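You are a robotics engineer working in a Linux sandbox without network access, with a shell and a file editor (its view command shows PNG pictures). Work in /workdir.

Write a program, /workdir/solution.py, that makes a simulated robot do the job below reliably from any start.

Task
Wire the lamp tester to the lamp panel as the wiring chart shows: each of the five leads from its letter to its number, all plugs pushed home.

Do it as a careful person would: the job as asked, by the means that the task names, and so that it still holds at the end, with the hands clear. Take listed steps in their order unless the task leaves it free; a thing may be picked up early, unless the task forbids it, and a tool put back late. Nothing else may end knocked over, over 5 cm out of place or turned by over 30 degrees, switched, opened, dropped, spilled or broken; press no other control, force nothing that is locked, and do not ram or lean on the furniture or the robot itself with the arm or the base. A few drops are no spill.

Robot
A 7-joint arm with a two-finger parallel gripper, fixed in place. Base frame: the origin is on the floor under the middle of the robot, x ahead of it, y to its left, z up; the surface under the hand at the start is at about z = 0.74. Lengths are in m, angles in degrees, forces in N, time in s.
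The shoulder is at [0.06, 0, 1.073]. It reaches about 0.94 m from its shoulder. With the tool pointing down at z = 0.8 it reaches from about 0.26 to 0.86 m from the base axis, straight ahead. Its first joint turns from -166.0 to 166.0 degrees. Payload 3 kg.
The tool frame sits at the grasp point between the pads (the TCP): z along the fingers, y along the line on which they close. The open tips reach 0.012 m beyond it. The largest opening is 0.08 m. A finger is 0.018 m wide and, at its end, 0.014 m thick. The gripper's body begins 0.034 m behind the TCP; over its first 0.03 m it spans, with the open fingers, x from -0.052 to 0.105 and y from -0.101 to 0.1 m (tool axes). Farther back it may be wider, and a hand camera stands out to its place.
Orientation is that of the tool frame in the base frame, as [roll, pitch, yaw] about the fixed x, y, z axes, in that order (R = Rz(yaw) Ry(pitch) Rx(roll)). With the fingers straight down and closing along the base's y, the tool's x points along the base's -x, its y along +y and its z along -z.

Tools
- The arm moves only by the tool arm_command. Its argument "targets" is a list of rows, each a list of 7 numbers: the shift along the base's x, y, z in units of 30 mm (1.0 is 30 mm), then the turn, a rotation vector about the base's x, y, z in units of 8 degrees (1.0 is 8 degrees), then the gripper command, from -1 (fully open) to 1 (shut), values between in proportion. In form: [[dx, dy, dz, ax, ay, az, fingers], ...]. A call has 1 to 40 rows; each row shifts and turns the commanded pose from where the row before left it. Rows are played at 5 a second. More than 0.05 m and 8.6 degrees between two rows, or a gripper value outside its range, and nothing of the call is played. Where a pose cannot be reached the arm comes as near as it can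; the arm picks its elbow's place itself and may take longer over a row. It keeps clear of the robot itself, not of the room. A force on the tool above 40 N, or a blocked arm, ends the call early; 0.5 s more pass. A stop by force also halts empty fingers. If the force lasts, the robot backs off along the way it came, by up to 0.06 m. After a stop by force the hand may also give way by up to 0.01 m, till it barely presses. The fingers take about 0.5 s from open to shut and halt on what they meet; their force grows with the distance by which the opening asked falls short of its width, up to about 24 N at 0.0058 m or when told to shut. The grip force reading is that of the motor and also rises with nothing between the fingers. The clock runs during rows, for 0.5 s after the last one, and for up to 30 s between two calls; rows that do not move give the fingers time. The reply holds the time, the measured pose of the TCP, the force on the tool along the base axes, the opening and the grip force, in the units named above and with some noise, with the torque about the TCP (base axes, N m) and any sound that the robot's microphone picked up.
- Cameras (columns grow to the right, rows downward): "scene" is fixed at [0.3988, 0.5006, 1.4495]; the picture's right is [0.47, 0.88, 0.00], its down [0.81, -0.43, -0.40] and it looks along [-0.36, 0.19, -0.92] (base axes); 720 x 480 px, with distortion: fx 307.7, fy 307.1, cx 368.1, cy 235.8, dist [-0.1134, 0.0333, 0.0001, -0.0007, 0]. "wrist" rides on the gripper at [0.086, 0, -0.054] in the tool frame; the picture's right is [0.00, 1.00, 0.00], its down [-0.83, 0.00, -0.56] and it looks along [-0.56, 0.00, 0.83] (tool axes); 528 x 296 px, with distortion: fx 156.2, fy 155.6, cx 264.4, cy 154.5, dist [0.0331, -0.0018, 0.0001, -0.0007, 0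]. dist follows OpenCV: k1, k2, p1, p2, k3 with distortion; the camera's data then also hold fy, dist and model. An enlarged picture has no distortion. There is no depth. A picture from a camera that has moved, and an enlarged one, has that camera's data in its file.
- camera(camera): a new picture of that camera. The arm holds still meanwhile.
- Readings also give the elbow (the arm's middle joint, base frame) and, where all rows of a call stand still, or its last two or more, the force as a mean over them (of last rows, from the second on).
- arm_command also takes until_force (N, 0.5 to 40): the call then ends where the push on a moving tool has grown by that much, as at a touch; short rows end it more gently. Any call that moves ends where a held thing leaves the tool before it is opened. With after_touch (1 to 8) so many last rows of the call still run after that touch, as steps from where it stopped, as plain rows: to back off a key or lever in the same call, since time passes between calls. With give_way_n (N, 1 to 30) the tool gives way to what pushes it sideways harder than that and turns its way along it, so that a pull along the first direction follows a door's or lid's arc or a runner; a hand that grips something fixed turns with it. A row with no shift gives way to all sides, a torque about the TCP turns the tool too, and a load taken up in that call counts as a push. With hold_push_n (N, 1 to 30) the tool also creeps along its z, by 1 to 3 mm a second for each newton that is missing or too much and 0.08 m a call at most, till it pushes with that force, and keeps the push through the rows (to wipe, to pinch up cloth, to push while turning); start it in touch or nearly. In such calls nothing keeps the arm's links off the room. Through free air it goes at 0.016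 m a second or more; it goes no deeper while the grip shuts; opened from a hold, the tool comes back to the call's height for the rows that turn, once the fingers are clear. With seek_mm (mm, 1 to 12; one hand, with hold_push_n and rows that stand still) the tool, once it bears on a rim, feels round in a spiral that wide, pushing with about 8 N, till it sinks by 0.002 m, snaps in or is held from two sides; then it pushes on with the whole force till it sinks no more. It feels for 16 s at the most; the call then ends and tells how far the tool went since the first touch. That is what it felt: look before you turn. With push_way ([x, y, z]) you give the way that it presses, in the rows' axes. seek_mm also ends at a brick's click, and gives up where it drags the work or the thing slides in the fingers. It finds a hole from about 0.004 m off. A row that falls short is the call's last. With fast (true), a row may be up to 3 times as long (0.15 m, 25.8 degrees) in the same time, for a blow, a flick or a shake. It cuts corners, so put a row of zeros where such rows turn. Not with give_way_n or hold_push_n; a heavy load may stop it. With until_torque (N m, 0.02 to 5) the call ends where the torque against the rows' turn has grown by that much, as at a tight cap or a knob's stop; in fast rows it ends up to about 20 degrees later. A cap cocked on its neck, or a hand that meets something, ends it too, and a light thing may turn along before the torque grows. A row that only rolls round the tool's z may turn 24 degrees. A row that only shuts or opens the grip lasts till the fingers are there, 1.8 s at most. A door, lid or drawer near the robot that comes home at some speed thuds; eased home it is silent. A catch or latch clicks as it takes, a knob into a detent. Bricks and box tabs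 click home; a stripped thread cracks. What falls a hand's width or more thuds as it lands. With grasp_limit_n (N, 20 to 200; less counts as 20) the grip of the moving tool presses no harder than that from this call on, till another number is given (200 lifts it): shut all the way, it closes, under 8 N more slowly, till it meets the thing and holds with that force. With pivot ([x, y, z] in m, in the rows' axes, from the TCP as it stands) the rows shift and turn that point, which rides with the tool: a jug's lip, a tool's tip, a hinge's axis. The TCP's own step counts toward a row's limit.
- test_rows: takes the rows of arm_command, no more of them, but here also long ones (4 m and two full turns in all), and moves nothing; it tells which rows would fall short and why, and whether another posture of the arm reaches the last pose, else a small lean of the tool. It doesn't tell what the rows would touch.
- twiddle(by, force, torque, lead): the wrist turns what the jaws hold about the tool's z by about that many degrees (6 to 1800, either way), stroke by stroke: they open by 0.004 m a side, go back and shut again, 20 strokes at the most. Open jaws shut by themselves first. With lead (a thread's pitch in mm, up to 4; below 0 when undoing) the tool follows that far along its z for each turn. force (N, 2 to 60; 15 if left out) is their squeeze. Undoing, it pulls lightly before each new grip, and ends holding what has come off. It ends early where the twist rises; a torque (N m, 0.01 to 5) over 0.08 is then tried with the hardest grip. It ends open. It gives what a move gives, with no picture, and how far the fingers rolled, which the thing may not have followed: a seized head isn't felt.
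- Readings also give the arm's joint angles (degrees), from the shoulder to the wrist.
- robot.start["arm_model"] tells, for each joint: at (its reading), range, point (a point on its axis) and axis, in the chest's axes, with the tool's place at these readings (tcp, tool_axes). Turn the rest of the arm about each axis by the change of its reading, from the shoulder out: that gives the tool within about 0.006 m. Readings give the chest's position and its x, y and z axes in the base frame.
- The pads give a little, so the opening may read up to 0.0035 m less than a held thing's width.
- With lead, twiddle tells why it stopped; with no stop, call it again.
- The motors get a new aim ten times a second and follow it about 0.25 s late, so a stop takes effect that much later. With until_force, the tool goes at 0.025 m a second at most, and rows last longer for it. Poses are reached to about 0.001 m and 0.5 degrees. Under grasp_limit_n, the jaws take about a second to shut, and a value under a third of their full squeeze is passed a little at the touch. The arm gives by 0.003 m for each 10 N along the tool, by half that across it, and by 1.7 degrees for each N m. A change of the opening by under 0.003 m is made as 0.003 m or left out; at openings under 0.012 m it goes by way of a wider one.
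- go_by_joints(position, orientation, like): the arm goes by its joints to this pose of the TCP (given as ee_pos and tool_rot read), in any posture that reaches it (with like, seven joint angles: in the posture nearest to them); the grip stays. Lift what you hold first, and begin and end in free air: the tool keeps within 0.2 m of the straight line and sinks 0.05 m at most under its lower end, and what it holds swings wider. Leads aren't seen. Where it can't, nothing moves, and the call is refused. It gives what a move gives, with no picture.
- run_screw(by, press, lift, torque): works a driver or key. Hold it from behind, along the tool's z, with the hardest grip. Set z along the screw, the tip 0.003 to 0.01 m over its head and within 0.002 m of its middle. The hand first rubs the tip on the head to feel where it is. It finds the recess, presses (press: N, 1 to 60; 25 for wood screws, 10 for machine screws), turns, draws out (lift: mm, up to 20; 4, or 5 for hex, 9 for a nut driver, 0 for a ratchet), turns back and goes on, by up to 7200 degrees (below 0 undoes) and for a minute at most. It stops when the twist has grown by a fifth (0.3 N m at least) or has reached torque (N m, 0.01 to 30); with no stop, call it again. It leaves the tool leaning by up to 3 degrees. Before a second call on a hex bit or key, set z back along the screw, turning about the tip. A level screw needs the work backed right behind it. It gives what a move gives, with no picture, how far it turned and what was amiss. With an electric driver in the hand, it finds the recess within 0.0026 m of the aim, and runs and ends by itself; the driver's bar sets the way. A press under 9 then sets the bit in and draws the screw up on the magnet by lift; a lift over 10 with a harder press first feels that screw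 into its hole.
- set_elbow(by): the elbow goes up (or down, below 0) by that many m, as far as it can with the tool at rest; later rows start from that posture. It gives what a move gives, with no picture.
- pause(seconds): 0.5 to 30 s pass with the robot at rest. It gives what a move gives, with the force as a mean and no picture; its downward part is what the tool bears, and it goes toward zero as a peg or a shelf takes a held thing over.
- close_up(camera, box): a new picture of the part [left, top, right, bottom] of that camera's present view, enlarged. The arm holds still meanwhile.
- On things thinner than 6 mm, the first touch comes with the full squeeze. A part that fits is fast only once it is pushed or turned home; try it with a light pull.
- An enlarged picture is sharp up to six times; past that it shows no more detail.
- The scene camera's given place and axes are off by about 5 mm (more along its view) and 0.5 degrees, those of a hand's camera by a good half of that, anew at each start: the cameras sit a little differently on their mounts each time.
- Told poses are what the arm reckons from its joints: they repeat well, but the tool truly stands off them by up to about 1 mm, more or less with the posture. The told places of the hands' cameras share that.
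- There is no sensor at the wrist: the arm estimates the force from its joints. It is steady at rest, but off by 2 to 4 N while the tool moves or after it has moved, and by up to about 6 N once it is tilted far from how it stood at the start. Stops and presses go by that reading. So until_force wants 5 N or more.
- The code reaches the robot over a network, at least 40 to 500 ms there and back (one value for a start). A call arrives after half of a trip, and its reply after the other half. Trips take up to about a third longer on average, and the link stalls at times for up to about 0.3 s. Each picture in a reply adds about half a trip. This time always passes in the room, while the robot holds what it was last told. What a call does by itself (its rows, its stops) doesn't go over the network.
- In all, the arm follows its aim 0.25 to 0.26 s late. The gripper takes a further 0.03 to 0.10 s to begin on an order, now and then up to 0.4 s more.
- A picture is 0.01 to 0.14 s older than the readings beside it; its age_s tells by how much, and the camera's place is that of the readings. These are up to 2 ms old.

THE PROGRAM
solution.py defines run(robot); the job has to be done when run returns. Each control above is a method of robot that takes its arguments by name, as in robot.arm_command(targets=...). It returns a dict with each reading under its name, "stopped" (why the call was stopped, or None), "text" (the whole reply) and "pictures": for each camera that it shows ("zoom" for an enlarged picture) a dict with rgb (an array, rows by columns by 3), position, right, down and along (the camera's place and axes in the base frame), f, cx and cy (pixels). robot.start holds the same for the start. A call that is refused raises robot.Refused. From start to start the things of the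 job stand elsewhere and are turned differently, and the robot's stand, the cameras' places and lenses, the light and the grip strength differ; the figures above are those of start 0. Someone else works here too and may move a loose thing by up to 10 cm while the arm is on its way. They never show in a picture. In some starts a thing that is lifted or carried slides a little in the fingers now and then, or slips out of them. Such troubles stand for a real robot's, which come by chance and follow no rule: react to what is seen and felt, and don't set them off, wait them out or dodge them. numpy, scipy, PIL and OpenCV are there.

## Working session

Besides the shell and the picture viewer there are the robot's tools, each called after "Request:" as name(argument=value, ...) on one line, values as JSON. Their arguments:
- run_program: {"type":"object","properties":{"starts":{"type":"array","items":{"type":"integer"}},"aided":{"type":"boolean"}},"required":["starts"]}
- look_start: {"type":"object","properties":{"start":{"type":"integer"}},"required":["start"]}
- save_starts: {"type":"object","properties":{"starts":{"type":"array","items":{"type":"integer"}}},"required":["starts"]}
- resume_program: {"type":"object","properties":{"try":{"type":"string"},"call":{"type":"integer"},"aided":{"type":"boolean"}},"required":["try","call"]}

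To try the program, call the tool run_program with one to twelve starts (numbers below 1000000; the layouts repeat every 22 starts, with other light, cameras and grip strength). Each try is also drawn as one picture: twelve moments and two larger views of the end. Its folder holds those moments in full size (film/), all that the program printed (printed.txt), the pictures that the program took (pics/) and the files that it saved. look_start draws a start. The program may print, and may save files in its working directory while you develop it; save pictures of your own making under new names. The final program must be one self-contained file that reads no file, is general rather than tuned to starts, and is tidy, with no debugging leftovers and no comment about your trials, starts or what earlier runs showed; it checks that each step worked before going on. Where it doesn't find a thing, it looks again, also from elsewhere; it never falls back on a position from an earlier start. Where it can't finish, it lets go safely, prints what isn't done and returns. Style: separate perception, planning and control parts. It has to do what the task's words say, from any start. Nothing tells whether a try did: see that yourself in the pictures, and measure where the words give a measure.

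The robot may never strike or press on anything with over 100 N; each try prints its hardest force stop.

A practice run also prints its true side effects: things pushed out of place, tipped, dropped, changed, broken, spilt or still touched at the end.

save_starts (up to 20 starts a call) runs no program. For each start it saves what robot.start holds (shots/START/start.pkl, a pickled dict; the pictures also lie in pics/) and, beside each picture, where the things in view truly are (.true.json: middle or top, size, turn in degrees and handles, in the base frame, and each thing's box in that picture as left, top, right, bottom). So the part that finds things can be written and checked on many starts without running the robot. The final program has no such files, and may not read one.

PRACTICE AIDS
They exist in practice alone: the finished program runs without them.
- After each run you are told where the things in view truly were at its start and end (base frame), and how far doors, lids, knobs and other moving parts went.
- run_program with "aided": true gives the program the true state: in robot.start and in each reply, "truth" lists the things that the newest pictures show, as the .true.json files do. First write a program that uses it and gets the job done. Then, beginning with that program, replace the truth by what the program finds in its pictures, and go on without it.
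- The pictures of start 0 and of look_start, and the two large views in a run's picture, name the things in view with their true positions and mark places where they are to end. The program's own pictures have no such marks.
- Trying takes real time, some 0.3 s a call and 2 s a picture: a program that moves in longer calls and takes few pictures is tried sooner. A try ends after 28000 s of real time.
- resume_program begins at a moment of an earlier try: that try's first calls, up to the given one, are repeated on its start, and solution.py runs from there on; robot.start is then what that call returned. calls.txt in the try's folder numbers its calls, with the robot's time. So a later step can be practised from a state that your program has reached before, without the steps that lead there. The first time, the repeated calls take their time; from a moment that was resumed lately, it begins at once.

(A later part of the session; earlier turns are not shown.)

```bash
cd /workdir; cat src/00_head.py src/10_view.py src/20_boxes.py
```

```text
"""Wire the lamp tester to the lamp panel as the wiring chart shows.

The file has four parts: the shapes of the things, perception, planning and control.
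Lengths are in metres and angles in degrees, in the base frame unless told otherwise.
"""
import re
from collections import Counter
from dataclasses import dataclass, replace
from functools import cache
from itertools import combinations, islice, pairwise, permutations, product

import cv2
import numpy as np
from scipy import ndimage
from scipy.optimize import least_squares
from scipy.spatial.transform import Rotation

# ======================================================================================
# Shapes of the things
# ======================================================================================

UP = np.array([0.0, 0.0, 1.0])
BENCH_Z = 0.74

BOX_LENGTH, BOX_DEPTH, BOX_HEIGHT = 0.204, 0.078, 0.086
SOCKET_PITCH, SOCKET_HEIGHT, RING_RADIUS = 0.038, 0.040, 0.009
SOCKET_OFFSETS = SOCKET_PITCH * np.arange(-2, 3)
LAMP_WIDTH, LAMP_LENGTH, LAMP_HEIGHT = 0.013, 0.060, 0.088

PLUG_RADIUS, BODY_HALF = 0.006, 0.014
PIN_RADIUS, PIN_END, BOOT_END = 0.0026, 0.024, -0.024
CORD_RADIUS, LEAD_LENGTH = 0.0016, 0.478
SAG_START, SAG_END = 0.048, 0.186
COLOURS = ("red", "yellow", "green", "blue", "white")

CAMERA_PLACE = np.array([0.086, 0.0, -0.054])


def level(heading):
    """The horizontal unit vector with that heading."""
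    return np.array([np.cos(np.radians(heading)), np.sin(np.radians(heading)), 0.0])


def heading_of(vector):
    return float(np.degrees(np.arctan2(vector[1], vector[0])))


def wrap(angle):
    return (angle + 180.0) % 360.0 - 180.0


def block_corners(low, high):
    return np.array([[x, y, z] for x in (low[0], high[0]) for y in (low[1], high[1])
                     for z in (low[2], high[2])])


def finger_blocks(opening):
    """Each finger's pad and link, as the low and high corners of blocks in the tool frame."""
    blocks = []
    for side in (-1.0, 1.0):
        for wide, inner, outer, back, front in ((0.009, 0.0, 0.0145, -0.007, 0.012),
                                                (0.0105, 0.008, 0.021, -0.016, -0.007),
                                                (0.0105, 0.008, 0.026, -0.034, -0.016)):
            span = sorted([side * (opening / 2 + inner), side * (opening / 2 + outer)])
            blocks.append((np.array([-wide, span[0], back]), np.array([wide, span[1], front])))
    return blocks


@dataclass(frozen=True)
class Frame:
    """The place of a thing and its axes, as columns. A plug's are its pin, its left and its up."""
    origin: np.ndarray
    axes: np.ndarray

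    @classmethod
    def level(cls, origin, heading):
        return cls(origin, np.column_stack([level(heading), level(heading + 90.0), UP]))

    def at(self, local):
        return self.origin + np.asarray(local) @ self.axes.T

    def local(self, points):
        return (np.asarray(points) - self.origin) @ self.axes

    def carrying(self, inner):
        """A frame that is given within this one, as seen from the room."""
        return Frame(self.at(inner.origin), self.axes @ inner.axes)

    def holding(self, outer):
        """A frame of the room, as seen from within this one."""
        return Frame(self.local(outer.origin), self.axes.T @ outer.axes)


@dataclass(frozen=True)
class Pose:
    """A pose of the TCP, the camera towards the heading.

    The fingers point down, tipped forward by tilt; the wrist then leans to the left by lean.
    The heading is not wrapped, so that it also tells which way round the wrist is turned.
    """
    position: np.ndarray
    heading: float
    tilt: float = 0.0
    lean: float = 0.0

    @property
    def axes(self):
        angles = [self.heading, 180.0 - self.lean, self.tilt]
        return Rotation.from_euler("ZXY", angles, degrees=True).as_matrix()

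    @property
    def frame(self):
        return Frame(self.position, self.axes)

    def shifted(self, shift):
        return replace(self, position=self.position + shift)

    def towards(self, other, share):
        return Pose(*(mine + share * (theirs - mine) for mine, theirs in (
            (self.position, other.position), (self.heading, other.heading),
            (self.tilt, other.tilt), (self.lean, other.lean))))

    def placing(self, local, point):
        """The same orientation, with that point of the tool at this point of the room."""
        return replace(self, position=point - self.axes @ local)


@dataclass
class Box:
    """A box with five sockets: the middle socket, and the heading that leads into it."""
    centre: np.ndarray
    heading: float

    @property
    def inward(self):
        return level(self.heading)

    @property
    def right(self):
        return level(self.heading - 90.0)

    def socket(self, index):
        return self.centre + SOCKET_OFFSETS[index] * self.right


@dataclass(eq=False)
class Socket:
    """A socket, the colour of the lead that belongs in it, and whether a plug sits in it."""
    name: str
    mouth: Frame
    colour: str
    filled: bool = False

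    @property
    def heading(self):
        return heading_of(self.mouth.axes[:, 0])

    def plug(self, gap=0.0, roll=0.0):
        """Where a plug is that stands that far short of home."""
        axes = self.mouth.axes @ Rotation.from_euler("x", -roll, degrees=True).as_matrix()
        return Frame(self.mouth.at([-BODY_HALF - gap, 0.0, 0.0]), axes)


class Trouble(Exception):
    """A step did not work."""


# ======================================================================================
# Perception
# ======================================================================================

def camera_frame(picture, mount=None):
    """The camera's place and axes; mount is its shift and turn from what the picture tells."""
    told = Frame(np.asarray(picture["position"], float),
                 np.column_stack([picture["right"], picture["down"], picture["along"]]))
    return told if mount is None else told.carrying(Frame(mount[:3], Rotation.from_rotvec(mount[3:]).as_matrix()))


class View:
    """A picture with its camera; hand is the tool's frame and the fingers' opening at the time."""

    def __init__(self, picture, mount=None, hand=None):
        self.picture, self.hand = picture, hand
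        self.rgb = np.asarray(picture["rgb"], np.float32)
        self.focal = np.array([picture["f"], picture.get("fy", picture["f"])], float)
        self.middle = np.array([picture["cx"], picture["cy"]], float)
        self.dist = np.asarray(picture.get("dist", np.zeros(5)), float)
        self.camera = camera_frame(picture, mount)
        self.position = self.camera.origin

    def pixels(self, points):
        local = self.camera.local(points)
        flat = local[..., :2] / np.maximum(local[..., 2:], 1e-4)
        square = (flat ** 2).sum(-1, keepdims=True)
        bent = flat * (1.0 + self.dist[0] * square + self.dist[1] * square ** 2)
        return np.where(square < 5.0, bent * self.focal + self.middle, -1e3)

    def sample(self, points):
        """The colours at a two-dimensional array of points, and which of them are in view."""
        pixels = self.pixels(points).astype(np.float32)
        size = np.array(self.rgb.shape[1::-1]) - 1
        seen = ((pixels >= 0) & (pixels <= size)).all(-1)
        colours = cv2.remap(self.rgb, pixels, None, cv2.INTER_LINEAR,
                            borderMode=cv2.BORDER_REPLICATE)
        return colours, seen

    def behind_hand(self, points):
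        """Which of a two-dimensional array of points the fingers hide."""
        tool, opening = self.hand
        mask = np.zeros(self.rgb.shape[:2], np.uint8)
        for low, high in finger_blocks(opening):
            outline = self.pixels(tool.at(block_corners(low - 0.002, high + 0.002)))
            cv2.fillConvexPoly(mask, cv2.convexHull(outline.astype(np.int32)), 1)
        return cv2.remap(mask, self.pixels(points).astype(np.float32), None, cv2.INTER_NEAREST) > 0


class Sheet:
    """A grid of cells on a plane, laid out like a picture round a middle point."""

    def __init__(self, middle, right, up, width, height, cell):
        self.middle, self.right, self.up, self.cell = np.asarray(middle), right, up, cell
        self.half = np.round([width / cell / 2, height / cell / 2]).astype(int)
        self.shape = (2 * self.half[1] + 1, 2 * self.half[0] + 1)

    @classmethod
    def flat(cls, middle, heading, width, height, cell):
        return cls(middle, level(heading - 90.0), level(heading), width, height, cell)

    def points(self, cells=None):
        if cells is None:
            cells = np.stack(np.meshgrid(np.arange(self.shape[1]), np.arange(self.shape[0])), -1)
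        offset = (np.asarray(cells, float) - self.half) * self.cell
        return self.middle + offset[..., :1] * self.right - offset[..., 1:] * self.up

    def cells(self, points):
        offset = np.asarray(points) - self.middle
        return np.stack([offset @ self.right, -offset @ self.up], -1) / self.cell + self.half


def ramp(value, low, high):
    """Rises from 0 at low to 1 at high."""
    return np.clip((value - low) / (high - low), 0.0, 1.0)


def hue_logs(rgb):
    """Red and blue against green, as logarithms: these change little in a shadow."""
    logs = np.log(rgb + 6.0)
    return logs[..., 0] - logs[..., 1], logs[..., 2] - logs[..., 1]


def turned_pattern(pattern, heading, reach, cell):
    """A filter for a flat sheet, from a pattern over (ahead, aside) turned from the sheet's up."""
    steps = np.arange(-round(reach / cell), round(reach / cell) + 1) * cell
    right, up = np.meshgrid(steps, -steps)
    turn = np.radians(heading)
    ahead = up * np.cos(turn) - right * np.sin(turn)
    aside = right * np.cos(turn) + up * np.sin(turn)
    return pattern(ahead, aside).astype(np.float32)


def contrast(inside, outside):
    """Filter weights that give the mean over one region less the mean over another."""
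    return inside / inside.sum() - outside / outside.sum()


# ---- the two boxes --------------------------------------------------------------------

def lamp_pattern(ahead, aside):
    off_lamp = np.abs(aside[..., None] - SOCKET_OFFSETS).min(-1)
    lamps = (off_lamp < LAMP_WIDTH / 2) & (np.abs(ahead) < LAMP_LENGTH / 2)
    top = (np.abs(aside) < BOX_LENGTH / 2 + 0.01) & (np.abs(ahead) < BOX_DEPTH / 2 + 0.01)
    return contrast(lamps, top & ~lamps)


def find_panel(view):
    """The lamp panel, by the five orange lamps on its top, or None. It faces the robot."""
    sheet = Sheet.flat([0.2, 0.0, BENCH_Z + LAMP_HEIGHT], 90.0, 1.6, 2.0, 0.004)
    rgb, seen = view.sample(sheet.points())
    red, blue = hue_logs(rgb)
    orange = (ramp(red, 0.2, 0.45) * ramp(-blue, 0.1, 0.35) * ramp(rgb[..., 0], 70, 130) * seen)
    best = (0.0, None, None)
    for turn in range(0, 180, 3):
        match = cv2.filter2D(orange.astype(np.float32), -1,
                             turned_pattern(lamp_pattern, turn, 0.125, sheet.cell))
        _, score, _, cell = cv2.minMaxLoc(match)
        if score > best[0]:
            best = (score, cell, 90.0 + turn)
    score, cell, heading = best
    if score < 0.4:
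        return None, score
    top = sheet.points(cell)
    if level(heading) @ top < 0:
        heading += 180.0
    centre = top - level(heading) * BOX_DEPTH / 2 - UP * (LAMP_HEIGHT - SOCKET_HEIGHT)
    return Box(centre, wrap(heading)), score


def display_pattern(ahead, aside):
    glass = (np.abs(aside) < 0.039) & (np.abs(ahead) < 0.014)
    frame = (np.abs(aside) < 0.043) & (np.abs(ahead) < 0.018)
    top = (np.abs(aside) < BOX_LENGTH / 2) & (np.abs(ahead) < BOX_DEPTH / 2)
    return np.where(top, np.where(glass, 0.7, np.where(frame, 0.15, 1.0)), 0.4)


def find_tester(view, panel):
    """The lamp tester, by its pale top with a framed display, near the panel; or None."""
    middle = panel.centre + UP * (BOX_HEIGHT - SOCKET_HEIGHT) + panel.inward * BOX_DEPTH / 2
    sheet = Sheet.flat(middle, panel.heading, 0.9, 0.4, 0.002)
    rgb, _ = view.sample(sheet.points())
    pale = rgb[..., :2].min(-1)
    best = (0.0, None, None)
    for turn in range(-20, 21, 2):
        pattern = turned_pattern(display_pattern, turn, 0.108, sheet.cell)[26:-26]
        _, score, _, cell = cv2.minMaxLoc(cv2.matchTemplate(pale, pattern, cv2.TM_CCOEFF_NORMED))
        if score > best[0]:
            best = (score, np.add(cell, np.array(pattern.shape[::-1]) // 2), panel.heading + turn)
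    score, cell, heading = best
    if score < 0.5:
        return None, score
    centre = sheet.points(cell) - level(heading) * BOX_DEPTH / 2 - UP * (BOX_HEIGHT - SOCKET_HEIGHT)
    return Box(centre, heading), score


def ring_rim(rgb, guess, radius):
    """The middle of a socket's ring, from its rim in a square-on picture; None if unclear."""
    angles = np.linspace(0.0, 2.0 * np.pi, 60, endpoint=False)
    spokes = np.column_stack([np.cos(angles), np.sin(angles)])
    radii = radius * np.linspace(0.62, 1.4, 48)
    middle = np.asarray(guess, float)
    for _ in range(3):
        cells = middle + spokes[:, None] * radii[:, None]
        rings = cv2.remap(rgb, cells.astype(np.float32), None, cv2.INTER_LINEAR)
        change = np.median(rings[:, -10:], (0, 1)) - np.median(rings[:, :10], (0, 1))
        if np.linalg.norm(change) < 8.0:
            return None
        slope = ndimage.gaussian_filter1d(rings @ change, 2.0, axis=1, order=1)
        weight = np.maximum(slope - 0.5 * slope.max(1, keepdims=True), 0.0) + 1e-9
        rim = weight @ radii / weight.sum(1)
        shape = np.column_stack([spokes, np.ones(len(angles)), np.cos(2 * angles), np.sin(2 * angles)])
        fit = least_squares(lambda terms: shape @ terms - rim, [0, 0, radius, 0, 0],
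                            loss="soft_l1", f_scale=0.01 * radius)
        middle = middle + fit.x[:2]
    round_enough = np.median(np.abs(fit.fun)) < 0.03 * radius and abs(fit.x[2] / radius - 1) < 0.15
    return middle if round_enough else None


def find_sockets(view, box):
    """The pixels of the box's sockets, by their index, in a view of its front."""
    sheet = Sheet(box.centre, box.right, UP, 0.26, 0.07, 0.0004)
    rgb, seen = view.sample(sheet.points())
    radius = RING_RADIUS / sheet.cell
    smooth = cv2.GaussianBlur(rgb[..., 0], (0, 0), 1.5)
    steps = np.arange(-35, 36)
    distance = np.hypot(*np.meshgrid(steps, steps)) / radius
    ring = contrast((distance > 0.55) & (distance < 0.95), (distance > 1.05) & (distance < 1.45))
    disc = np.abs(cv2.filter2D(np.log(smooth + 20.0), -1, ring.astype(np.float32))) * seen
    slack = ndimage.maximum_filter(disc, 11)
    shifts = np.round(SOCKET_OFFSETS / sheet.cell).astype(int)
    row = ndimage.uniform_filter(sum(np.roll(slack, -shift, axis=1) for shift in shifts), 5)
    row[:, np.abs(np.arange(sheet.shape[1]) - sheet.half[0]) > 0.018 / sheet.cell] = 0.0
    row[np.abs(np.arange(sheet.shape[0]) - sheet.half[1]) > 0.018 / sheet.cell] = 0.0
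    best = {}
    for _ in range(3):
        column, line = cv2.minMaxLoc(row)[3]
        if row[line, column] <= 0.0 or len(best) >= 4:
            break
        row[line - 15:line + 16] = 0.0
        found = {}
        for index, shift in enumerate(shifts):
            corner = np.array([column + shift - 10, line - 10])
            guess = corner + cv2.minMaxLoc(disc[corner[1]:corner[1] + 21, corner[0]:corner[0] + 21])[3]
            if seen[guess[1] - 30:guess[1] + 31, guess[0] - 30:guess[0] + 31].all():
                middle = ring_rim(rgb, guess, radius)
                if middle is not None:
                    found[index] = view.pixels(sheet.points(middle))
        best = max(best, found, key=len)
    return best


def adjust(sightings, boxes):
    """Fits the hand camera's mount and the boxes to the sockets seen from several poses.

    A sighting is (picture, number of the box, {index of the socket: pixel}). Each picture
    may be off by a small shift of its own, as the told poses are. Also gives the misfit,
    which is below 1 where the sightings agree.
    """
    start = np.concatenate([np.zeros(6)] + [[*box.centre, box.heading] for box in boxes]
                           + [np.zeros(3 * len(sightings))])
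    spread = np.array([0.003] * 3 + [0.006] * 3 + [0.03, 0.03, 0.03, 5.0] * 2 + [0.0003] * 3 * len(sightings))

    def unpack(terms):
        return terms[:6], [Box(terms[6 + 4 * n:9 + 4 * n], terms[9 + 4 * n]) for n in range(2)]

    def misses(terms):
        mount, trials = unpack(terms)
        heights = [box.centre[2] - BENCH_Z - SOCKET_HEIGHT for box in trials]
        parts = [(terms - start) / spread, [(heights[0] - heights[1]) / 0.0005, heights[0] / 0.002]]
        for (picture, number, pixels), shift in zip(sightings, terms[14:].reshape(-1, 3)):
            local = camera_frame(picture, mount).local([trials[number].socket(i) - shift for i in pixels])
            seen = (np.array(list(pixels.values())) - [picture["cx"], picture["cy"]]) / picture["f"]
            parts.append(((local[:, :2] / local[:, 2:] - seen) / 0.0008).ravel())
        return np.concatenate(parts)

    rough = least_squares(misses, start, x_scale=spread)
    fit = least_squares(misses, rough.x, x_scale=spread, loss="soft_l1", f_scale=2.0)
    return *unpack(fit.x), float(np.sqrt(np.mean(fit.fun ** 2)))
```

```bash
cd /workdir; cat src/30_chart.py src/40_leads.py
```

```text
# ---- the wiring chart -----------------------------------------------------------------

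HUES = {"red": 0.0, "yellow": -82.0, "green": -150.0, "blue": 125.0}


def blobs(mask):
    """The pixels (column, row) of each connected part of a mask, largest first."""
    labels, _ = ndimage.label(mask, np.ones((3, 3)))
    parts = [np.column_stack(indices[::-1]) for indices in ndimage.value_indices(labels, ignore_value=0).values()]
    return sorted(parts, key=len, reverse=True)


def glyph(rgb):
    """The shape of the one sign in a square-on picture, at a standard size; None if there is none."""
    grey = rgb.mean(-1)
    ink = np.abs(grey - np.median(grey))
    middle = np.array(ink.shape[::-1]) / 2
    for part in blobs(ink > max(0.45 * np.percentile(ink, 98), 10.0))[:3]:
        low, high = part.min(0), part.max(0) + 1
        if (np.abs((low + high) / 2 - middle) < 0.6 * middle).all():
            shape = cv2.resize(ink[low[1]:high[1], low[0]:high[0]], (16, 20), interpolation=cv2.INTER_AREA)
            shape = cv2.GaussianBlur(shape, (0, 0), 0.8).ravel()
            return (shape - shape.mean()) / (shape.std() * np.sqrt(shape.size) + 1e-9)
    return None


def socket_labels(view, box):
    """The signs above the box's sockets."""
    sheets = [Sheet(box.socket(index) + 0.027 * UP, box.right, UP, 0.034, 0.028, 0.0004) for index in range(5)]
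    return [glyph(view.sample(sheet.points())[0]) for sheet in sheets]


def chart_bars(rgb):
    """The left and right end of each of the chart's four coloured bars; None if they do not show."""
    red, blue = hue_logs(rgb)
    options = []
    for hue in HUES.values():
        tinted = (np.hypot(red, blue) > 0.45) & (np.abs(wrap(np.degrees(np.arctan2(blue, red)) - hue)) < 30.0)
        bars = []
        for part in blobs(ndimage.binary_closing(tinted, np.ones((1, 7))))[:6]:
            corners = cv2.boxPoints(cv2.minAreaRect(part.astype(np.int32)))
            corners = corners[np.argsort(corners[:, 0])]
            ends = np.array([corners[:2].mean(0), corners[2:].mean(0)])
            if ends[1, 0] - ends[0, 0] > max(40.0, 4.0 * abs(corners[0, 1] - corners[1, 1])):
                bars.append(ends)
        options.append(bars)

    def ragged(bars):
        ends = np.array(bars)
        return ends[..., 0].std(0).sum() / (ends[:, 1, 0] - ends[:, 0, 0]).mean()
    bars = min(product(*options), key=ragged, default=None)
    return dict(zip(HUES, bars)) if bars is not None and ragged(bars) < 0.15 else None


def read_chart(view, labels):
    """For each colour, the indices of its sockets on the two boxes; None if that is unclear.

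    The signs at the ends of the coloured bars are matched with the boxes' labels. The white
    lead, whose bar hardly shows on the paper, gets the sockets that are left.
    """
    bars = chart_bars(view.rgb)
    if bars is None:
        return None
    rows = sorted(bars.values(), key=lambda ends: ends[:, 1].mean())
    steps = np.diff([ends[:, 1].mean() for ends in rows])
    spaces = 4 if steps.max() > 1.5 * steps.min() else 3
    straight = np.float32([[0, 0], [400, 0], [0, 64 * spaces], [400, 64 * spaces]]) + np.float32([150, 64])
    warp = cv2.getPerspectiveTransform(np.vstack([rows[0], rows[-1]]), straight)
    page = cv2.warpPerspective(view.rgb, warp, (700, 400), borderMode=cv2.BORDER_REPLICATE)
    lines = [int(cv2.perspectiveTransform(ends[None], warp)[0, :, 1].mean()) for ends in bars.values()]
    sockets = []
    for signs, left in zip(labels, (25, 565)):
        read = [glyph(page[line - 34:line + 34, left:left + 110]) for line in lines]
        if any(sign is None for sign in read + signs):
            return None
        likeness = np.array(read) @ np.array(signs).T
        found = likeness.argmax(1).tolist()
        if len(set(found)) < 4 or likeness.max(1).min() < 0.6:
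            return None
        sockets.append(found + list(set(range(5)) - set(found)))
    return dict(zip(COLOURS, zip(*sockets)))


# ---- the leads on the bench -----------------------------------------------------------

def mat_hue(rgb):
    """The hue of the blue mat, which tells the picture's colour cast."""
    red, blue = hue_logs(rgb)
    bluish = (red < -0.22) & (red > -0.8) & (blue > 0.08) & (blue < 0.42) & (rgb[..., 1] > 40)
    if bluish.sum() < 200:
        raise Trouble("the bench's mat is not in view")
    return np.array([np.median(red[bluish]), np.median(blue[bluish])])


def lead_shades(rgb, hue, spread):
    """How much each pixel looks like each lead, and like the mat, from 0 to 1."""
    red, blue = np.subtract(hue_logs(rgb), hue[:, None, None])
    mat = ramp(-np.abs(red), -0.2, -0.12) * ramp(-np.abs(blue), -0.14, -0.08)
    weight = mat.astype(np.float32) + 1e-4
    around = (cv2.GaussianBlur(rgb * weight[..., None], (0, 0), spread)
              / cv2.GaussianBlur(weight, (0, 0), spread)[..., None])
    brighter = np.log((rgb + 6.0) / (around + 6.0))
    shades = {
        "red": ramp(red, 0.5, 0.8) * ramp(blue + 0.5 * red, -0.15, 0.05),
        "yellow": ramp(-blue, 0.35, 0.65) * ramp(red, 0.0, 0.15) * ramp(-blue - 0.5 * red, 0.1, 0.3),
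        "green": ramp(-blue, 0.15, 0.45) * ramp(-red, -0.05, 0.1),
        "blue": ramp(blue, 0.07, 0.2) * ramp(-np.abs(red), -0.55, -0.4) * ramp(rgb[..., 2], 35, 55),
        "white": (ramp(brighter[..., 0], 0.25, 0.55) * ramp(brighter[..., 2], -0.2, -0.05)
                  * ramp(red, 0.1, 0.25) * ramp(-red, -0.7, -0.58) * ramp(blue, -0.48, -0.38)),
    }
    return {name: shade.astype(np.float32) for name, shade in shades.items()}, mat


@dataclass
class Plug:
    """A plug that lies on the bench: the middle of its body, and where its pin points."""
    colour: str
    centre: np.ndarray
    heading: float
    score: float = 0.0

    def at(self, ahead, left=0.0):
        return (self.centre + np.multiply.outer(ahead, level(self.heading))
                + np.multiply.outer(left, level(self.heading + 90.0)))

    @property
    def frame(self):
        return Frame.level(self.centre, self.heading)

    def count_in(self, plugs):
        """How many of those plugs have this one's colour and lay about here."""
        return sum(other.colour == self.colour and np.linalg.norm(other.centre - self.centre) < 0.015
                   for other in plugs)


def patch(ahead, aside, step=0.001):
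    """Sample points (ahead, aside) over a range of each: first the left half, then the right."""
    along = np.arange(ahead[0], ahead[1] + 1e-6, 2 * step)
    across = np.arange(aside[0], aside[1] + 1e-6, step)
    return np.stack(np.meshgrid(along, np.concatenate([across, -across]))).reshape(2, -1)


PLUG_BODY = patch((-0.013, 0.013), (0.0005, 0.0055))
PLUG_FLANKS = patch((-0.013, 0.013), (0.007, 0.010))
PLUG_SHOULDERS = patch((-0.023, -0.016), (0.0055, 0.0085))
PLUG_PIN = patch((0.017, 0.021), (0.0005, 0.0015))
PLUG_NOSE = np.hstack([patch((0.0155, 0.0215), (0.0035, 0.0065)), patch((0.026, 0.032), (0.0005, 0.0015))])
PLUG_TAIL = np.hstack([patch((-0.023, -0.015), (0.0005, 0.0025)), patch((-0.036, -0.024), (0.0005, 0.0005))])
PLUG_AROUND = patch((-0.024, 0.024), (0.010, 0.018), 0.004)


class BenchMap:
    """What lies on the bench in front of the boxes, seen from above in one view."""

    def __init__(self, view, sheet, room, hue=None):
        self.sheet, self.eye = sheet, view.position
        self.points = points = sheet.points()
        rgb, self.seen = view.sample(points)
        self.seen &= ~view.behind_hand(points)
        for box in room.boxes:
            self.seen &= ~hidden(view.position, points, Frame.level(box.centre, box.heading),
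                                 (-0.002, -BOX_LENGTH / 2 - 0.002, -0.1),
                                 (1.0, BOX_LENGTH / 2 + 0.002, BOX_HEIGHT - SOCKET_HEIGHT))
        for socket in room.filled:
            self.seen &= ~hidden(view.position, points, socket.mouth, (-0.036, -0.008, -0.006), (0.0, 0.008, 0.006))
        self.hue = mat_hue(rgb[self.seen]) if hue is None else hue
        shades, mat = lead_shades(rgb, self.hue, 0.008 / sheet.cell)
        self.mat = (mat > 0.5) & self.seen
        self.top = self.bench_top()
        self.shades = {name: shade * self.seen for name, shade in shades.items()}
        self.shades["white"] *= self.top
        plain = np.max(list(self.shades.values()), axis=0) < 0.5
        self.foreign = self.opened(self.top & self.seen & ~self.mat & plain & (rgb.max(-1) > 50), 0.005)
        red, blue = hue_logs(rgb)
        self.grey = ramp(-np.hypot(red - self.hue[0] - 0.42, blue - self.hue[1] + 0.22), -0.36, -0.24)
        self.rgb = rgb
        self.hanging = {colour: np.zeros(sheet.shape) for colour in COLOURS}
        for socket in room.filled:
            reach = np.linalg.norm((points - socket.mouth.origin)[..., :2], axis=-1)
            rise = (socket.mouth.origin[2] - sheet.middle[2]) * ramp(-reach, -SAG_END, -SAG_START)
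            self.hanging[socket.colour] = np.maximum(self.hanging[socket.colour], rise)
        self.leads = {colour: self.plumbed(colour, shade) for colour, shade in self.shades.items()}

    def shown(self, points):
        """Where points above the map show on it."""
        share = (self.eye[2] - self.sheet.middle[2]) / (self.eye[2] - points[..., 2:])
        return self.eye + share * (points - self.eye)

    def plumbed(self, colour, shade):
        """A lead's shade, moved to the cells over which its cord hangs from its sockets."""
        rise = self.hanging[colour]
        return self.read(shade, self.shown(self.points + rise[..., None] * UP)) if rise.any() else shade

    def cord_gaps(self, colour):
        """How far each cell lies from the cords of the other leads that are plugged in."""
        cords = np.zeros(self.sheet.shape, bool)
        for other, lead in self.leads.items():
            if other != colour and self.hanging[other].any():
                cords |= self.opened(lead > 0.5, 0.002)
        return self.distances(cords)

    def disc(self, width):
        return cv2.getStructuringElement(cv2.MORPH_ELLIPSE, (int(round(width / self.sheet.cell)) | 1,) * 2)

    def opened(self, mask, width):
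        """The parts of a mask that are at least that wide."""
        return cv2.morphologyEx(mask.astype(np.uint8), cv2.MORPH_OPEN, self.disc(width)) > 0

    def distances(self, mask):
        """How far each cell lies from the mask."""
        return cv2.distanceTransform((~mask).astype(np.uint8), cv2.DIST_L2, 5) * self.sheet.cell

    def stroke(self, points, width):
        """The cells along a line of that width through the points."""
        mask = np.zeros(self.sheet.shape, np.uint8)
        cv2.polylines(mask, [np.round(self.sheet.cells(points)).astype(np.int32)], False, 1,
                      int(round(width / self.sheet.cell)))
        return mask > 0

    def bench_top(self):
        """The cells over the bench: the hull of the mat, a little inside its edges."""
        solid = self.opened(self.mat, 0.012).astype(np.uint8)
        top = np.zeros(self.sheet.shape, np.uint8)
        if solid.any():
            cv2.fillConvexPoly(top, cv2.convexHull(cv2.findNonZero(solid)), 1)
        return cv2.erode(top, self.disc(0.004)) > 0

    def read(self, layer, points):
        """A layer's values at a list or a two-dimensional array of points."""
        cells = self.sheet.cells(points).astype(np.float32)
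        values = cv2.remap(np.asarray(layer, np.float32), cells.reshape(len(cells), -1, 2), None, cv2.INTER_LINEAR)
        return values.reshape(cells.shape[:-1])

    def others(self, colour):
        return np.max([shade for name, shade in self.shades.items() if name != colour], axis=0)

    def plugs(self, colour):
        """What may be plugs of that colour, best first. An unclear one has to show its cord."""
        own, plugs = self.shades[colour], []
        others = np.maximum(self.others(colour), ~self.seen)
        for _ in range(4):
            solid = cv2.GaussianBlur(own, (0, 0), 0.0035 / self.sheet.cell)
            peaks = (solid > 0.55) & (solid == ndimage.maximum_filter(solid, int(0.012 / self.sheet.cell)))
            cells = sorted((part.mean(0) for part in blobs(peaks)), key=lambda cell: -solid[int(cell[1]), int(cell[0])])
            found = [self.fit_plug(colour, own, np.maximum(own, 0.55 * others), self.sheet.points(cell))
                     for cell in cells[:6]]
            found = [plug for plug in found if self.read(self.seen, plug.at(np.array([-0.01, 0.0, 0.01]))).mean() > 0.5]
            found = [plug for plug in found if plug.score > 0.8 or plug.score > 0.4
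                     and len(self.cord(colour, plug.at(BOOT_END), plug.heading + 180.0, 0.08)) > 5]
            if not found:
                break
            plugs.append(max(found, key=lambda plug: plug.score))
            taken = self.stroke(plugs[-1].at(np.array([-0.016, 0.009])), 0.016)
            own, others = own * ~taken, others * ~taken
        return sorted(plugs, key=lambda plug: -plug.score)

    def fit_plug(self, colour, own, covered, near):
        def likeness(centres, headings):
            turn = np.radians(headings)[:, None]

            def samples(layer, part):
                x = centres[:, :1] + part[0] * np.cos(turn) - part[1] * np.sin(turn)
                y = centres[:, 1:2] + part[0] * np.sin(turn) + part[1] * np.cos(turn)
                return self.read(layer, np.stack([x, y, np.zeros_like(x)], -1))

            def mean(layer, part):
                return samples(layer, part).mean(1)

            def sides(part):
                """A plug may lie against its twin on one side, but hardly on both."""
                return np.sort(samples(own, part).reshape(len(turn), 2, -1).mean(2)) @ [0.75, 0.25]
            body = mean(covered, PLUG_BODY) * (0.5 + 0.4 * mean(covered, PLUG_TAIL) + 0.1 * mean(self.grey, PLUG_PIN))
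            return (body - 0.5 * sides(PLUG_FLANKS) - 0.25 * sides(PLUG_SHOULDERS) - 0.35 * mean(own, PLUG_NOSE)
                    - 0.7 * mean(self.foreign, PLUG_AROUND))

        def best(trials):
            scores = likeness(np.array([t[0] for t in trials]), np.array([t[1] for t in trials]))
            return Plug(colour, *trials[int(scores.argmax())], float(scores.max()))

        plug = best([(near + level(heading) * ahead + level(heading + 90.0) * left, heading)
                     for heading in range(0, 360, 12) for ahead in np.arange(-0.012, 0.0121, 0.004)
                     for left in (0.0, -0.004, 0.004)])
        for step in (1.0, 1.0, 0.5, 0.25):
            plug = best([(plug.at(0.002 * step * a, 0.001 * step * b), plug.heading + 4.0 * step * c)
                         for a in (0, -1, 1) for b in (0, -1, 1) for c in (0, -1, 1)])
        return plug

    def cord(self, colour, start, heading, length):
        """The line that a cord takes from a point on, in steps of 4 mm, as far as it shows."""
        own = cv2.GaussianBlur(self.shades[colour], (0, 0), 0.001 / self.sheet.cell)
        layer = np.maximum(own, 0.3 * np.maximum(self.others(colour), ~self.seen))
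        bends = np.array([0.0, -4.0, 4.0, -9.0, 9.0, -16.0, 16.0])
        lines, headings, scores = start[None, None], np.array([heading], float), np.zeros(1)
        for _ in range(int(length / 0.004)):
            turned = (headings[:, None] + bends).ravel()
            step = 0.004 * np.column_stack([np.cos(np.radians(turned)), np.sin(np.radians(turned)), 0 * turned])
            ends = np.repeat(lines[:, -1], len(bends), 0) + step
            gains = (scores[:, None] - (bends / 30.0) ** 2).ravel() + self.read(layer, ends)
            keep = np.argsort(-gains)[:60]
            lines = np.concatenate([lines[keep // len(bends)], ends[keep, None]], 1)
            headings, scores = turned[keep], gains[keep]
        shown = np.cumsum(self.read(own, lines[0]) - 0.3)
        return lines[0][:int(shown.argmax()) + 1]


def hidden(eye, points, frame, low, high):
    """Which points a block, given by its corners in a frame, hides from the eye or stands on."""
    start = frame.local(eye)
    way = frame.local(points) - start
    way = np.where(np.abs(way) < 1e-9, 1e-9, way)
    first, second = (low - start) / way, (high - start) / way
    enter, leave = np.minimum(first, second).max(-1), np.maximum(first, second).min(-1)
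    return (enter < leave) & (enter < 1.0)
```

```bash
cd /workdir; cat src/45_plugs.py; sed -n 1,215p src/50_plan.py
```

```text
# ---- one plug from near by ------------------------------------------------------------

def colour_of(rgb):
    """The name of the lead's colour that these pixels are nearest to."""
    red, blue = hue_logs(np.median(np.reshape(rgb, (-1, 3)), axis=0))
    if np.hypot(red, blue) < 0.27:
        return "white"
    return min(HUES, key=lambda name: abs(wrap(heading_of([red, blue]) - HUES[name])))


def plug_edges(eye):
    """Points on the edges of a plug that show from the eye, and how each edge runs there."""
    ahead = np.array([1.0, 0.0, 0.0])
    angles = np.radians(22.5 + 45.0 * np.arange(9))
    corners = np.column_stack([0 * angles, np.cos(angles), np.sin(angles)]) * PLUG_RADIUS / np.cos(angles[0])
    towards = (corners[:-1] + corners[1:]) @ eye / (2 * PLUG_RADIUS)
    facing, end = towards > PLUG_RADIUS, ahead * BODY_HALF
    lines = []
    for n in range(8):
        if facing[n] or facing[n - 1]:
            lines.append((corners[n] - end, corners[n] + end, 10))
        if facing[n]:
            lines += [(corners[n] + way * end, corners[n + 1] + way * end, 6) for way in (-1, 1)]
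        elif eye[0] > 2 * BODY_HALF and towards[n] > -0.9 * np.linalg.norm(eye[1:]):
            lines.append((corners[n] + end, corners[n + 1] + end, 4))
    flank = np.cross(ahead, eye) / np.linalg.norm(eye[1:])
    for side in (-flank, flank):
        lines += [(PIN_RADIUS * side + end, PIN_RADIUS * side + (PIN_END - 0.002) * ahead, 4),
                  (PIN_RADIUS * side + (PIN_END - 0.0015) * ahead, 0.0015 * side + PIN_END * ahead, 2),
                  (0.0036 * side - (BODY_HALF + 0.002) * ahead, 0.0028 * side + BOOT_END * ahead, 6)]
    points = [a + np.outer((np.arange(count) + 0.5) / count, b - a) for a, b, count in lines]
    runs = [np.tile((b - a) / np.linalg.norm(b - a), (count, 1)) for a, b, count in lines]
    return np.vstack(points), np.vstack(runs)


class PlugGauge:
    """Fits the edges of a plug to an enlarged picture, from where the plug is expected.

    Five terms tell how the plug differs from that: its shift ahead, left and up, how far
    its pin is tipped up and how far it is turned to the left.
    """
    GRAIN = np.array([0.0006, 0.0005, 0.002, 4.0, 3.0])

    def __init__(self, view, expected):
        self.view, self.expected = view, expected
        eye = expected.local(view.position)
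        points, runs = plug_edges(eye)
        in_tool = view.hand[0].local(expected.at(points))
        between_pads = (np.abs(points[:, 1]) > 0.005) & (np.abs(in_tool) < [0.011, 0.007, 0.02]).all(1)
        self.points, runs = points[~between_pads], runs[~between_pads]
        tangents = view.pixels(expected.at(self.points + 0.001 * runs)) - view.pixels(expected.at(self.points))
        self.normals = tangents[:, ::-1] * [1.0, -1.0] / np.linalg.norm(tangents, axis=1, keepdims=True)
        self.pixel = np.linalg.norm(eye) / view.focal[0]
        self.tints = view.rgb @ np.float32([[0.17, 1.0, 0.0], [0.17, -1.0, -1.0], [0.17, 0.0, 1.0]])
        self.light = cv2.GaussianBlur(view.rgb.mean(-1), (0, 0), 0.001 / self.pixel) + 15.0

    @staticmethod
    def change(terms):
        return Frame(terms[:3], Rotation.from_euler("zy", [terms[4], -terms[3]], degrees=True).as_matrix())

    def moved(self, terms):
        return self.expected.carrying(self.change(terms))

    def pixels(self, trials):
        turns = Rotation.from_euler("zy", trials[:, [4, 3]] * [1.0, -1.0], degrees=True).as_matrix()
        return self.view.pixels(self.expected.at(self.points @ turns.transpose(0, 2, 1) + trials[:, None, :3]))

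    def steps(self, pixels, blur):
        """How much the picture changes across the edges, at rows of pixels."""
        def read(layer, places):
            return cv2.remap(layer, places.astype(np.float32), None, cv2.INTER_CUBIC,
                             borderMode=cv2.BORDER_REPLICATE)
        spread = max(blur / self.pixel, 1.0)
        smooth = cv2.GaussianBlur(self.tints, (0, 0), spread)
        change = read(smooth, pixels + spread * self.normals) - read(smooth, pixels - spread * self.normals)
        return np.linalg.norm(change, axis=-1)

    def strength(self, pixels, blur):
        """From 0 to 1 for each pixel, how clear the edge is there, in light or in shadow."""
        light = cv2.remap(self.light, pixels.astype(np.float32), None, cv2.INTER_LINEAR,
                          borderMode=cv2.BORDER_REPLICATE)
        steps = self.steps(pixels, blur)
        return steps / (steps + 0.15 * light)

    def refine(self, terms, spans):
        """Moves the plug's edges onto the nearest edges of the picture."""
        for reach in (0.0007, 0.0005, 0.0004):
            pixels = self.pixels(terms[None])[0]
            offsets = np.linspace(-1.0, 1.0, 21) * max(reach / self.pixel, 2.5)
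            steps = self.steps(pixels + offsets[:, None, None] * self.normals, 0.0001)
            peaks = np.maximum(steps - 0.7 * steps.max(0), 0.0) + 1e-9
            edges = pixels + (offsets @ peaks / peaks.sum(0))[:, None] * self.normals
            inside = (steps.argmax(0) > 0) & (steps.argmax(0) < len(offsets) - 1)
            weights = self.strength(edges[None], 0.0001)[0] * inside

            def misses(trial):
                across = ((self.pixels(trial[None])[0] - edges) * self.normals).sum(1)
                return np.concatenate([weights * across / 0.3, trial / spans])
            terms = least_squares(misses, terms, x_scale=spans, loss="soft_l1").x
        return terms, float(self.strength(self.pixels(terms[None]), 0.00015).mean())

    def fit(self, spans):
        """The five terms, each sought within its span, and how well they fit."""
        spans = np.maximum(spans, 0.02 * self.GRAIN)
        counts = (spans // self.GRAIN).astype(int)
        trials = np.reshape(np.meshgrid(*[np.arange(-count, count + 1) for count in counts]), (5, -1)).T * self.GRAIN
        trials = trials[np.argsort(-self.strength(self.pixels(trials), 0.0003).mean(1))]
        fits = []
        while len(trials) and len(fits) < 7:
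            fits.append(self.refine(trials[0], spans))
            trials = trials[(np.abs(trials - trials[0]) > self.GRAIN * [1.1, 9.0, 1.1, 1.1, 9.0]).any(1)]
        return max(fits, key=lambda fit: fit[1] - 0.01 * ((fit[0] / spans) ** 2).sum())

    def colour(self, plug):
        along, across = np.meshgrid(np.linspace(0.002, 0.012, 8), np.linspace(-0.004, 0.004, 7))
        return colour_of(self.view.sample(plug.at(np.stack([along, across, 0 * along + 0.005], -1)))[0])


# ======================================================================================
# Planning
# ======================================================================================

HAND_BLOCKS = [((-0.022, -0.103, -0.060), (0.022, 0.103, -0.034)),
               ((-0.031, -0.103, -0.110), (0.031, 0.103, -0.060)),
               ((-0.053, -0.025, -0.081), (-0.022, 0.025, -0.045)),
               ((0.022, -0.018, -0.091), (0.111, 0.018, -0.051))]
TRAVEL_HEIGHT, CARRY_HEIGHT = 0.108, 0.072
LOW_TIPS, HIGH_TIPS, CORD_TIPS = 0.0012, 0.0044, 0.0004
OVERTRAVEL = 0.016
USUAL_TILT = 29.0
USUAL_HOLD = Pose(np.array([-0.006, 0.0, 0.0095]), 0.0, USUAL_TILT).frame.holding(Frame.level(np.zeros(3), 0.0))
DRAPE_KNEE, DRAPE_LEG = 0.075, 0.167
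TRAIL = np.array([0.0, -0.015, -0.03, -0.045])


@cache
def hand_points(opening):
    """Points all over the outside of the hand, in the tool frame."""
    points = []
    for low, high in finger_blocks(opening) + HAND_BLOCKS:
        spans = [np.linspace(a, b, int((b - a) / 0.006) + 2) for a, b in zip(low, high)]
        grid = np.reshape(np.meshgrid(*spans), (3, -1)).T
        points.append(grid[((grid == low) | (grid == high)).any(1)])
    return np.vstack(points)


def pad_drop(tilt):
    """How far the pads' lowest corner lies below the TCP."""
    return 0.012 * np.cos(np.radians(tilt)) + 0.009 * np.sin(np.radians(tilt))


def pad_span(tilt, height):
    """From where to where, ahead of the TCP, the pads reach within that height of their tips."""
    sine, cosine = np.sin(np.radians(tilt)), np.cos(np.radians(tilt))
    corner = 0.012 * sine - 0.009 * cosine
    return corner - height * sine / cosine, corner + min(height * cosine / max(sine, 1e-6), 0.018 * cosine)


class Room:
    """The bench, the boxes and their sockets: what the hand must clear and where it can go."""

    def __init__(self, boxes, sockets, shoulder):
        self.boxes, self.sockets, self.shoulder = boxes, sockets, shoulder
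        self.heading = boxes[0].heading + wrap(boxes[1].heading - boxes[0].heading) / 2
        self.front = Frame.level((boxes[0].centre + boxes[1].centre) / 2 - UP * SOCKET_HEIGHT, self.heading)
        self.bench = self.front.origin[2]

    @property
    def filled(self):
        return [socket for socket in self.sockets if socket.filled]

    def ends(self, colour):
        return [socket for socket in self.sockets if socket.colour == colour]

    def partner(self, socket):
        return next(other for other in self.ends(socket.colour) if other is not socket)

    def spot(self, right, out, height=0.0):
        """A point to the right of the boxes' middle, out from their fronts and above the bench."""
        return self.front.at([-out, -right, height])

    def right(self, point):
        return -self.front.local(point)[..., 1]

    def out(self, point):
        return -self.front.local(point)[..., 0]

    def raised(self, pose, height):
        return pose.shifted(UP * (self.bench + height - pose.position[2]))

    def unwound(self, heading, point):
        """That heading as the wrist must turn to it over the point."""
        least = heading_of(point - self.shoulder) + 40.0
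        return least + (heading - least) % 360.0

    def reaches(self, pose):
        """Whether the arm is long enough for the pose and its wrist turns that far."""
        tool = pose.axes[:, 2]
        flange = pose.position - 0.21 * tool - self.shoulder
        along = flange @ tool
        stretch = np.hypot(along, np.linalg.norm(flange - along * tool) - 0.088)
        return stretch < 0.713 and 44.0 < pose.heading - heading_of(pose.position) < 375.0

    def clearance(self, pose, opening, plugged):
        """How far the hand, coming down into the pose, stays from the boxes and from plugs in those sockets."""
        points = pose.frame.at(hand_points(round(opening, 3)))
        gaps = []
        for box in self.boxes:
            local = Frame.level(box.centre, box.heading).local(points)
            beyond = np.column_stack([-local[:, 0], np.abs(local[:, 1]) - BOX_LENGTH / 2,
                                      local[:, 2] - (LAMP_HEIGHT - SOCKET_HEIGHT)])
            gaps.append(beyond.max(1).min())
        for socket in plugged:
            local = socket.mouth.local(points)
            local[:, 2] = np.maximum(local[:, 2], 0.0)
            for length, radius in ((2 * BODY_HALF, PLUG_RADIUS), (BODY_HALF - BOOT_END, 0.003)):
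                beside = local - np.outer(np.clip(local[:, 0], radius - length, 0.0), [1.0, 0.0, 0.0])
                gaps.append(np.linalg.norm(beside, axis=1).min() - radius + 0.001)
        return min(gaps)

    def free(self, pose, opening):
        return self.reaches(pose) and self.clearance(pose, opening, self.filled) > 0.004

    def leaning(self, pose_at):
        """The first pose in reach as the wrist leans more and more to either side, or None."""
        poses = (pose_at(side * lean) for lean in range(0, 29, 2) for side in (1.0, -1.0))
        return next((pose for pose in poses if self.reaches(pose)), None)

    def plugging(self, socket, held=USUAL_HOLD):
        """The pose that holds a plug home in the socket, leaning no more than the reach asks for."""
        pitch = np.degrees(np.arctan2(held.axes[2, 0], held.axes[0, 0]))
        heading = self.unwound(socket.heading, socket.mouth.origin)
        pushed = self.leaning(lambda lean: Pose(UP, heading, pitch, lean).placing(
            held.origin, socket.plug(-OVERTRAVEL).origin))
        return pushed and pushed.placing(held.origin, socket.plug().origin)

    def drape(self, colour):
        """Points along the V in which a lead comes to lie once both its plugs are in."""
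        first, second = [socket.mouth.origin for socket in self.ends(colour)]
        out = -level(self.heading)
        depth = np.sqrt(max(DRAPE_LEG ** 2 - ((second - first) ** 2).sum() / 4, 0.0))
        corners = [first, first + DRAPE_KNEE * out, (first + second) / 2 + (DRAPE_KNEE + depth) * out,
                   second + DRAPE_KNEE * out, second]
        return np.vstack([np.linspace(a, b, 40) for a, b in pairwise(corners)])

    def covers(self, colour, plug):
        """From 0 to 1, how surely that lead would lie over the plug once it is plugged in."""
        distance = np.linalg.norm((self.drape(colour) - plug.at(-0.006))[:, :2], axis=1).min()
        return float(ramp(-distance, -0.028, -0.014))

    def snugness(self, bench, cord_gaps, trails, sockets):
        """From 0 to 1 for each row of points, how near plugged cords or plugs in those sockets come to it."""
        gaps = bench.read(cord_gaps, trails)
        for socket in sockets:
            ahead, aside, _ = np.moveaxis(socket.mouth.local(trails), -1, 0)
            gaps = np.minimum(gaps, np.hypot(aside, np.maximum(-ahead - 0.05, 0.0)) - 0.012)
        return ramp(-gaps.min(-1), -0.035, -0.018)

    def blocks(self, colour, socket):
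        """Whether that lead's plugs would be in the way of the hand at the socket."""
        pose = self.plugging(socket)
        return pose is not None and self.clearance(pose, 0.02, self.ends(colour)) < 0.004


@dataclass
class Grasp:
    """A way to take hold of a lead at or near one of its plugs.

    The open fingers come down at entry and slide from there to pose, which pushes crossing
    cords off the plug. lying is where the plug is taken to be once the pads have lined it up,
    or once its cord is drawn straight. It is drawn back by draw before it is lifted.
    """
    plug: Plug
    entry: Pose
    pose: Pose
    opening: float
    lying: Frame
    draw: float
    cost: float
    on_cord: bool

    @property
    def held(self):
        """The plug in the tool frame."""
        return self.pose.frame.holding(self.lying)


class Grasps:
    """The ways to take one plug, rated by what lies round it and by what has been tried there."""

    def __init__(self, room, bench, plug, tried):
        self.room, self.bench, self.plug, self.tried = room, bench, plug, tried
        self.cord = bench.cord(plug.colour, plug.at(BOOT_END), plug.heading + 180.0, 0.24)
        own = (bench.stroke(plug.at(np.array([-0.010, 0.020])), 0.018) | bench.stroke(self.cord, 0.008)
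               | bench.stroke(np.vstack([plug.at(-0.010), self.cord[:2]]), 0.012))
        pin = bench.stroke(plug.at(np.array([0.017, 0.023])), 0.008)
        shades = {colour: lead * ~pin for colour, lead in bench.leads.items()}
        shades[plug.colour] = bench.plumbed(plug.colour, bench.shades[plug.colour] * ~own)
        leads = np.max(list(shades.values()), axis=0)
        hanging = np.max([shades[colour] * (bench.hanging[colour] > 0.01) for colour in COLOURS], axis=0)
        bulky = bench.opened((leads > 0.5) | (bench.foreign & ~own), 0.009)
        self.layers = np.dstack([leads, hanging, bulky]).astype(np.float32)
        aheads = np.arange(0.0, 0.0341, 0.002)
        across = np.array([bench.read(leads, plug.at(aheads, left)) for left in (-0.005, 0.0, 0.005)])
        self.foremost_crossing = aheads[across.mean(0) > 0.25].max(initial=-1.0)

    def clutter(self, point, heading, tilt, opening, tips, slide):
        """What would get under the fingers, which costs up to 1, or between them, which costs 3."""
        outer = opening / 2 + 0.016
        ahead, aside = np.meshgrid(np.arange(-0.024 - slide, 0.0181, 0.001), np.arange(-outer, outer, 0.001))
        points = Frame.level(point, heading).at(np.dstack([ahead, aside, 0.0 * ahead]))
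        leads, hanging, bulky = cv2.split(cv2.remap(
            self.layers, self.bench.sheet.cells(points).astype(np.float32), None, cv2.INTER_LINEAR))

        def within(height, swept=0.0):
            back, front = pad_span(tilt, height)
            return (ahead > back - swept - 0.0015) & (ahead < front + 0.0015)
        areas, weights = np.transpose([
            (leads[within(0.003)].sum() / 20.0, 1.0 if tips < 0.004 else 0.15),
            (leads[within(0.003, slide)].sum() / 60.0, 0.1 * (slide > 0.0)),
            (leads[within(0.014) & (np.abs(aside) < 0.005)].sum() / 20.0, 3.0),
            (hanging[within(0.028)].sum() / 25.0, 0.4),
            (hanging[within(0.028) & (np.abs(aside) < opening / 2 + 0.002)].sum() / 20.0, 2.0),
            (bulky[within(0.014, slide)].sum() / 20.0, 3.0)])
        return float((np.minimum(areas, 1.0) + 0.05 * areas) @ weights)

    def pose(self, point, heading, tilt, tips):
        position = np.array([*point[:2], self.room.bench + tips + pad_drop(tilt)])
        return Pose(position, self.room.unwound(heading, point), tilt)

    def repetition(self, pose):
        """What it costs that grasps like this one have been tried before."""
        return sum(0.5 * np.exp(-(np.linalg.norm(old.position - pose.position) / 0.006) ** 2
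```

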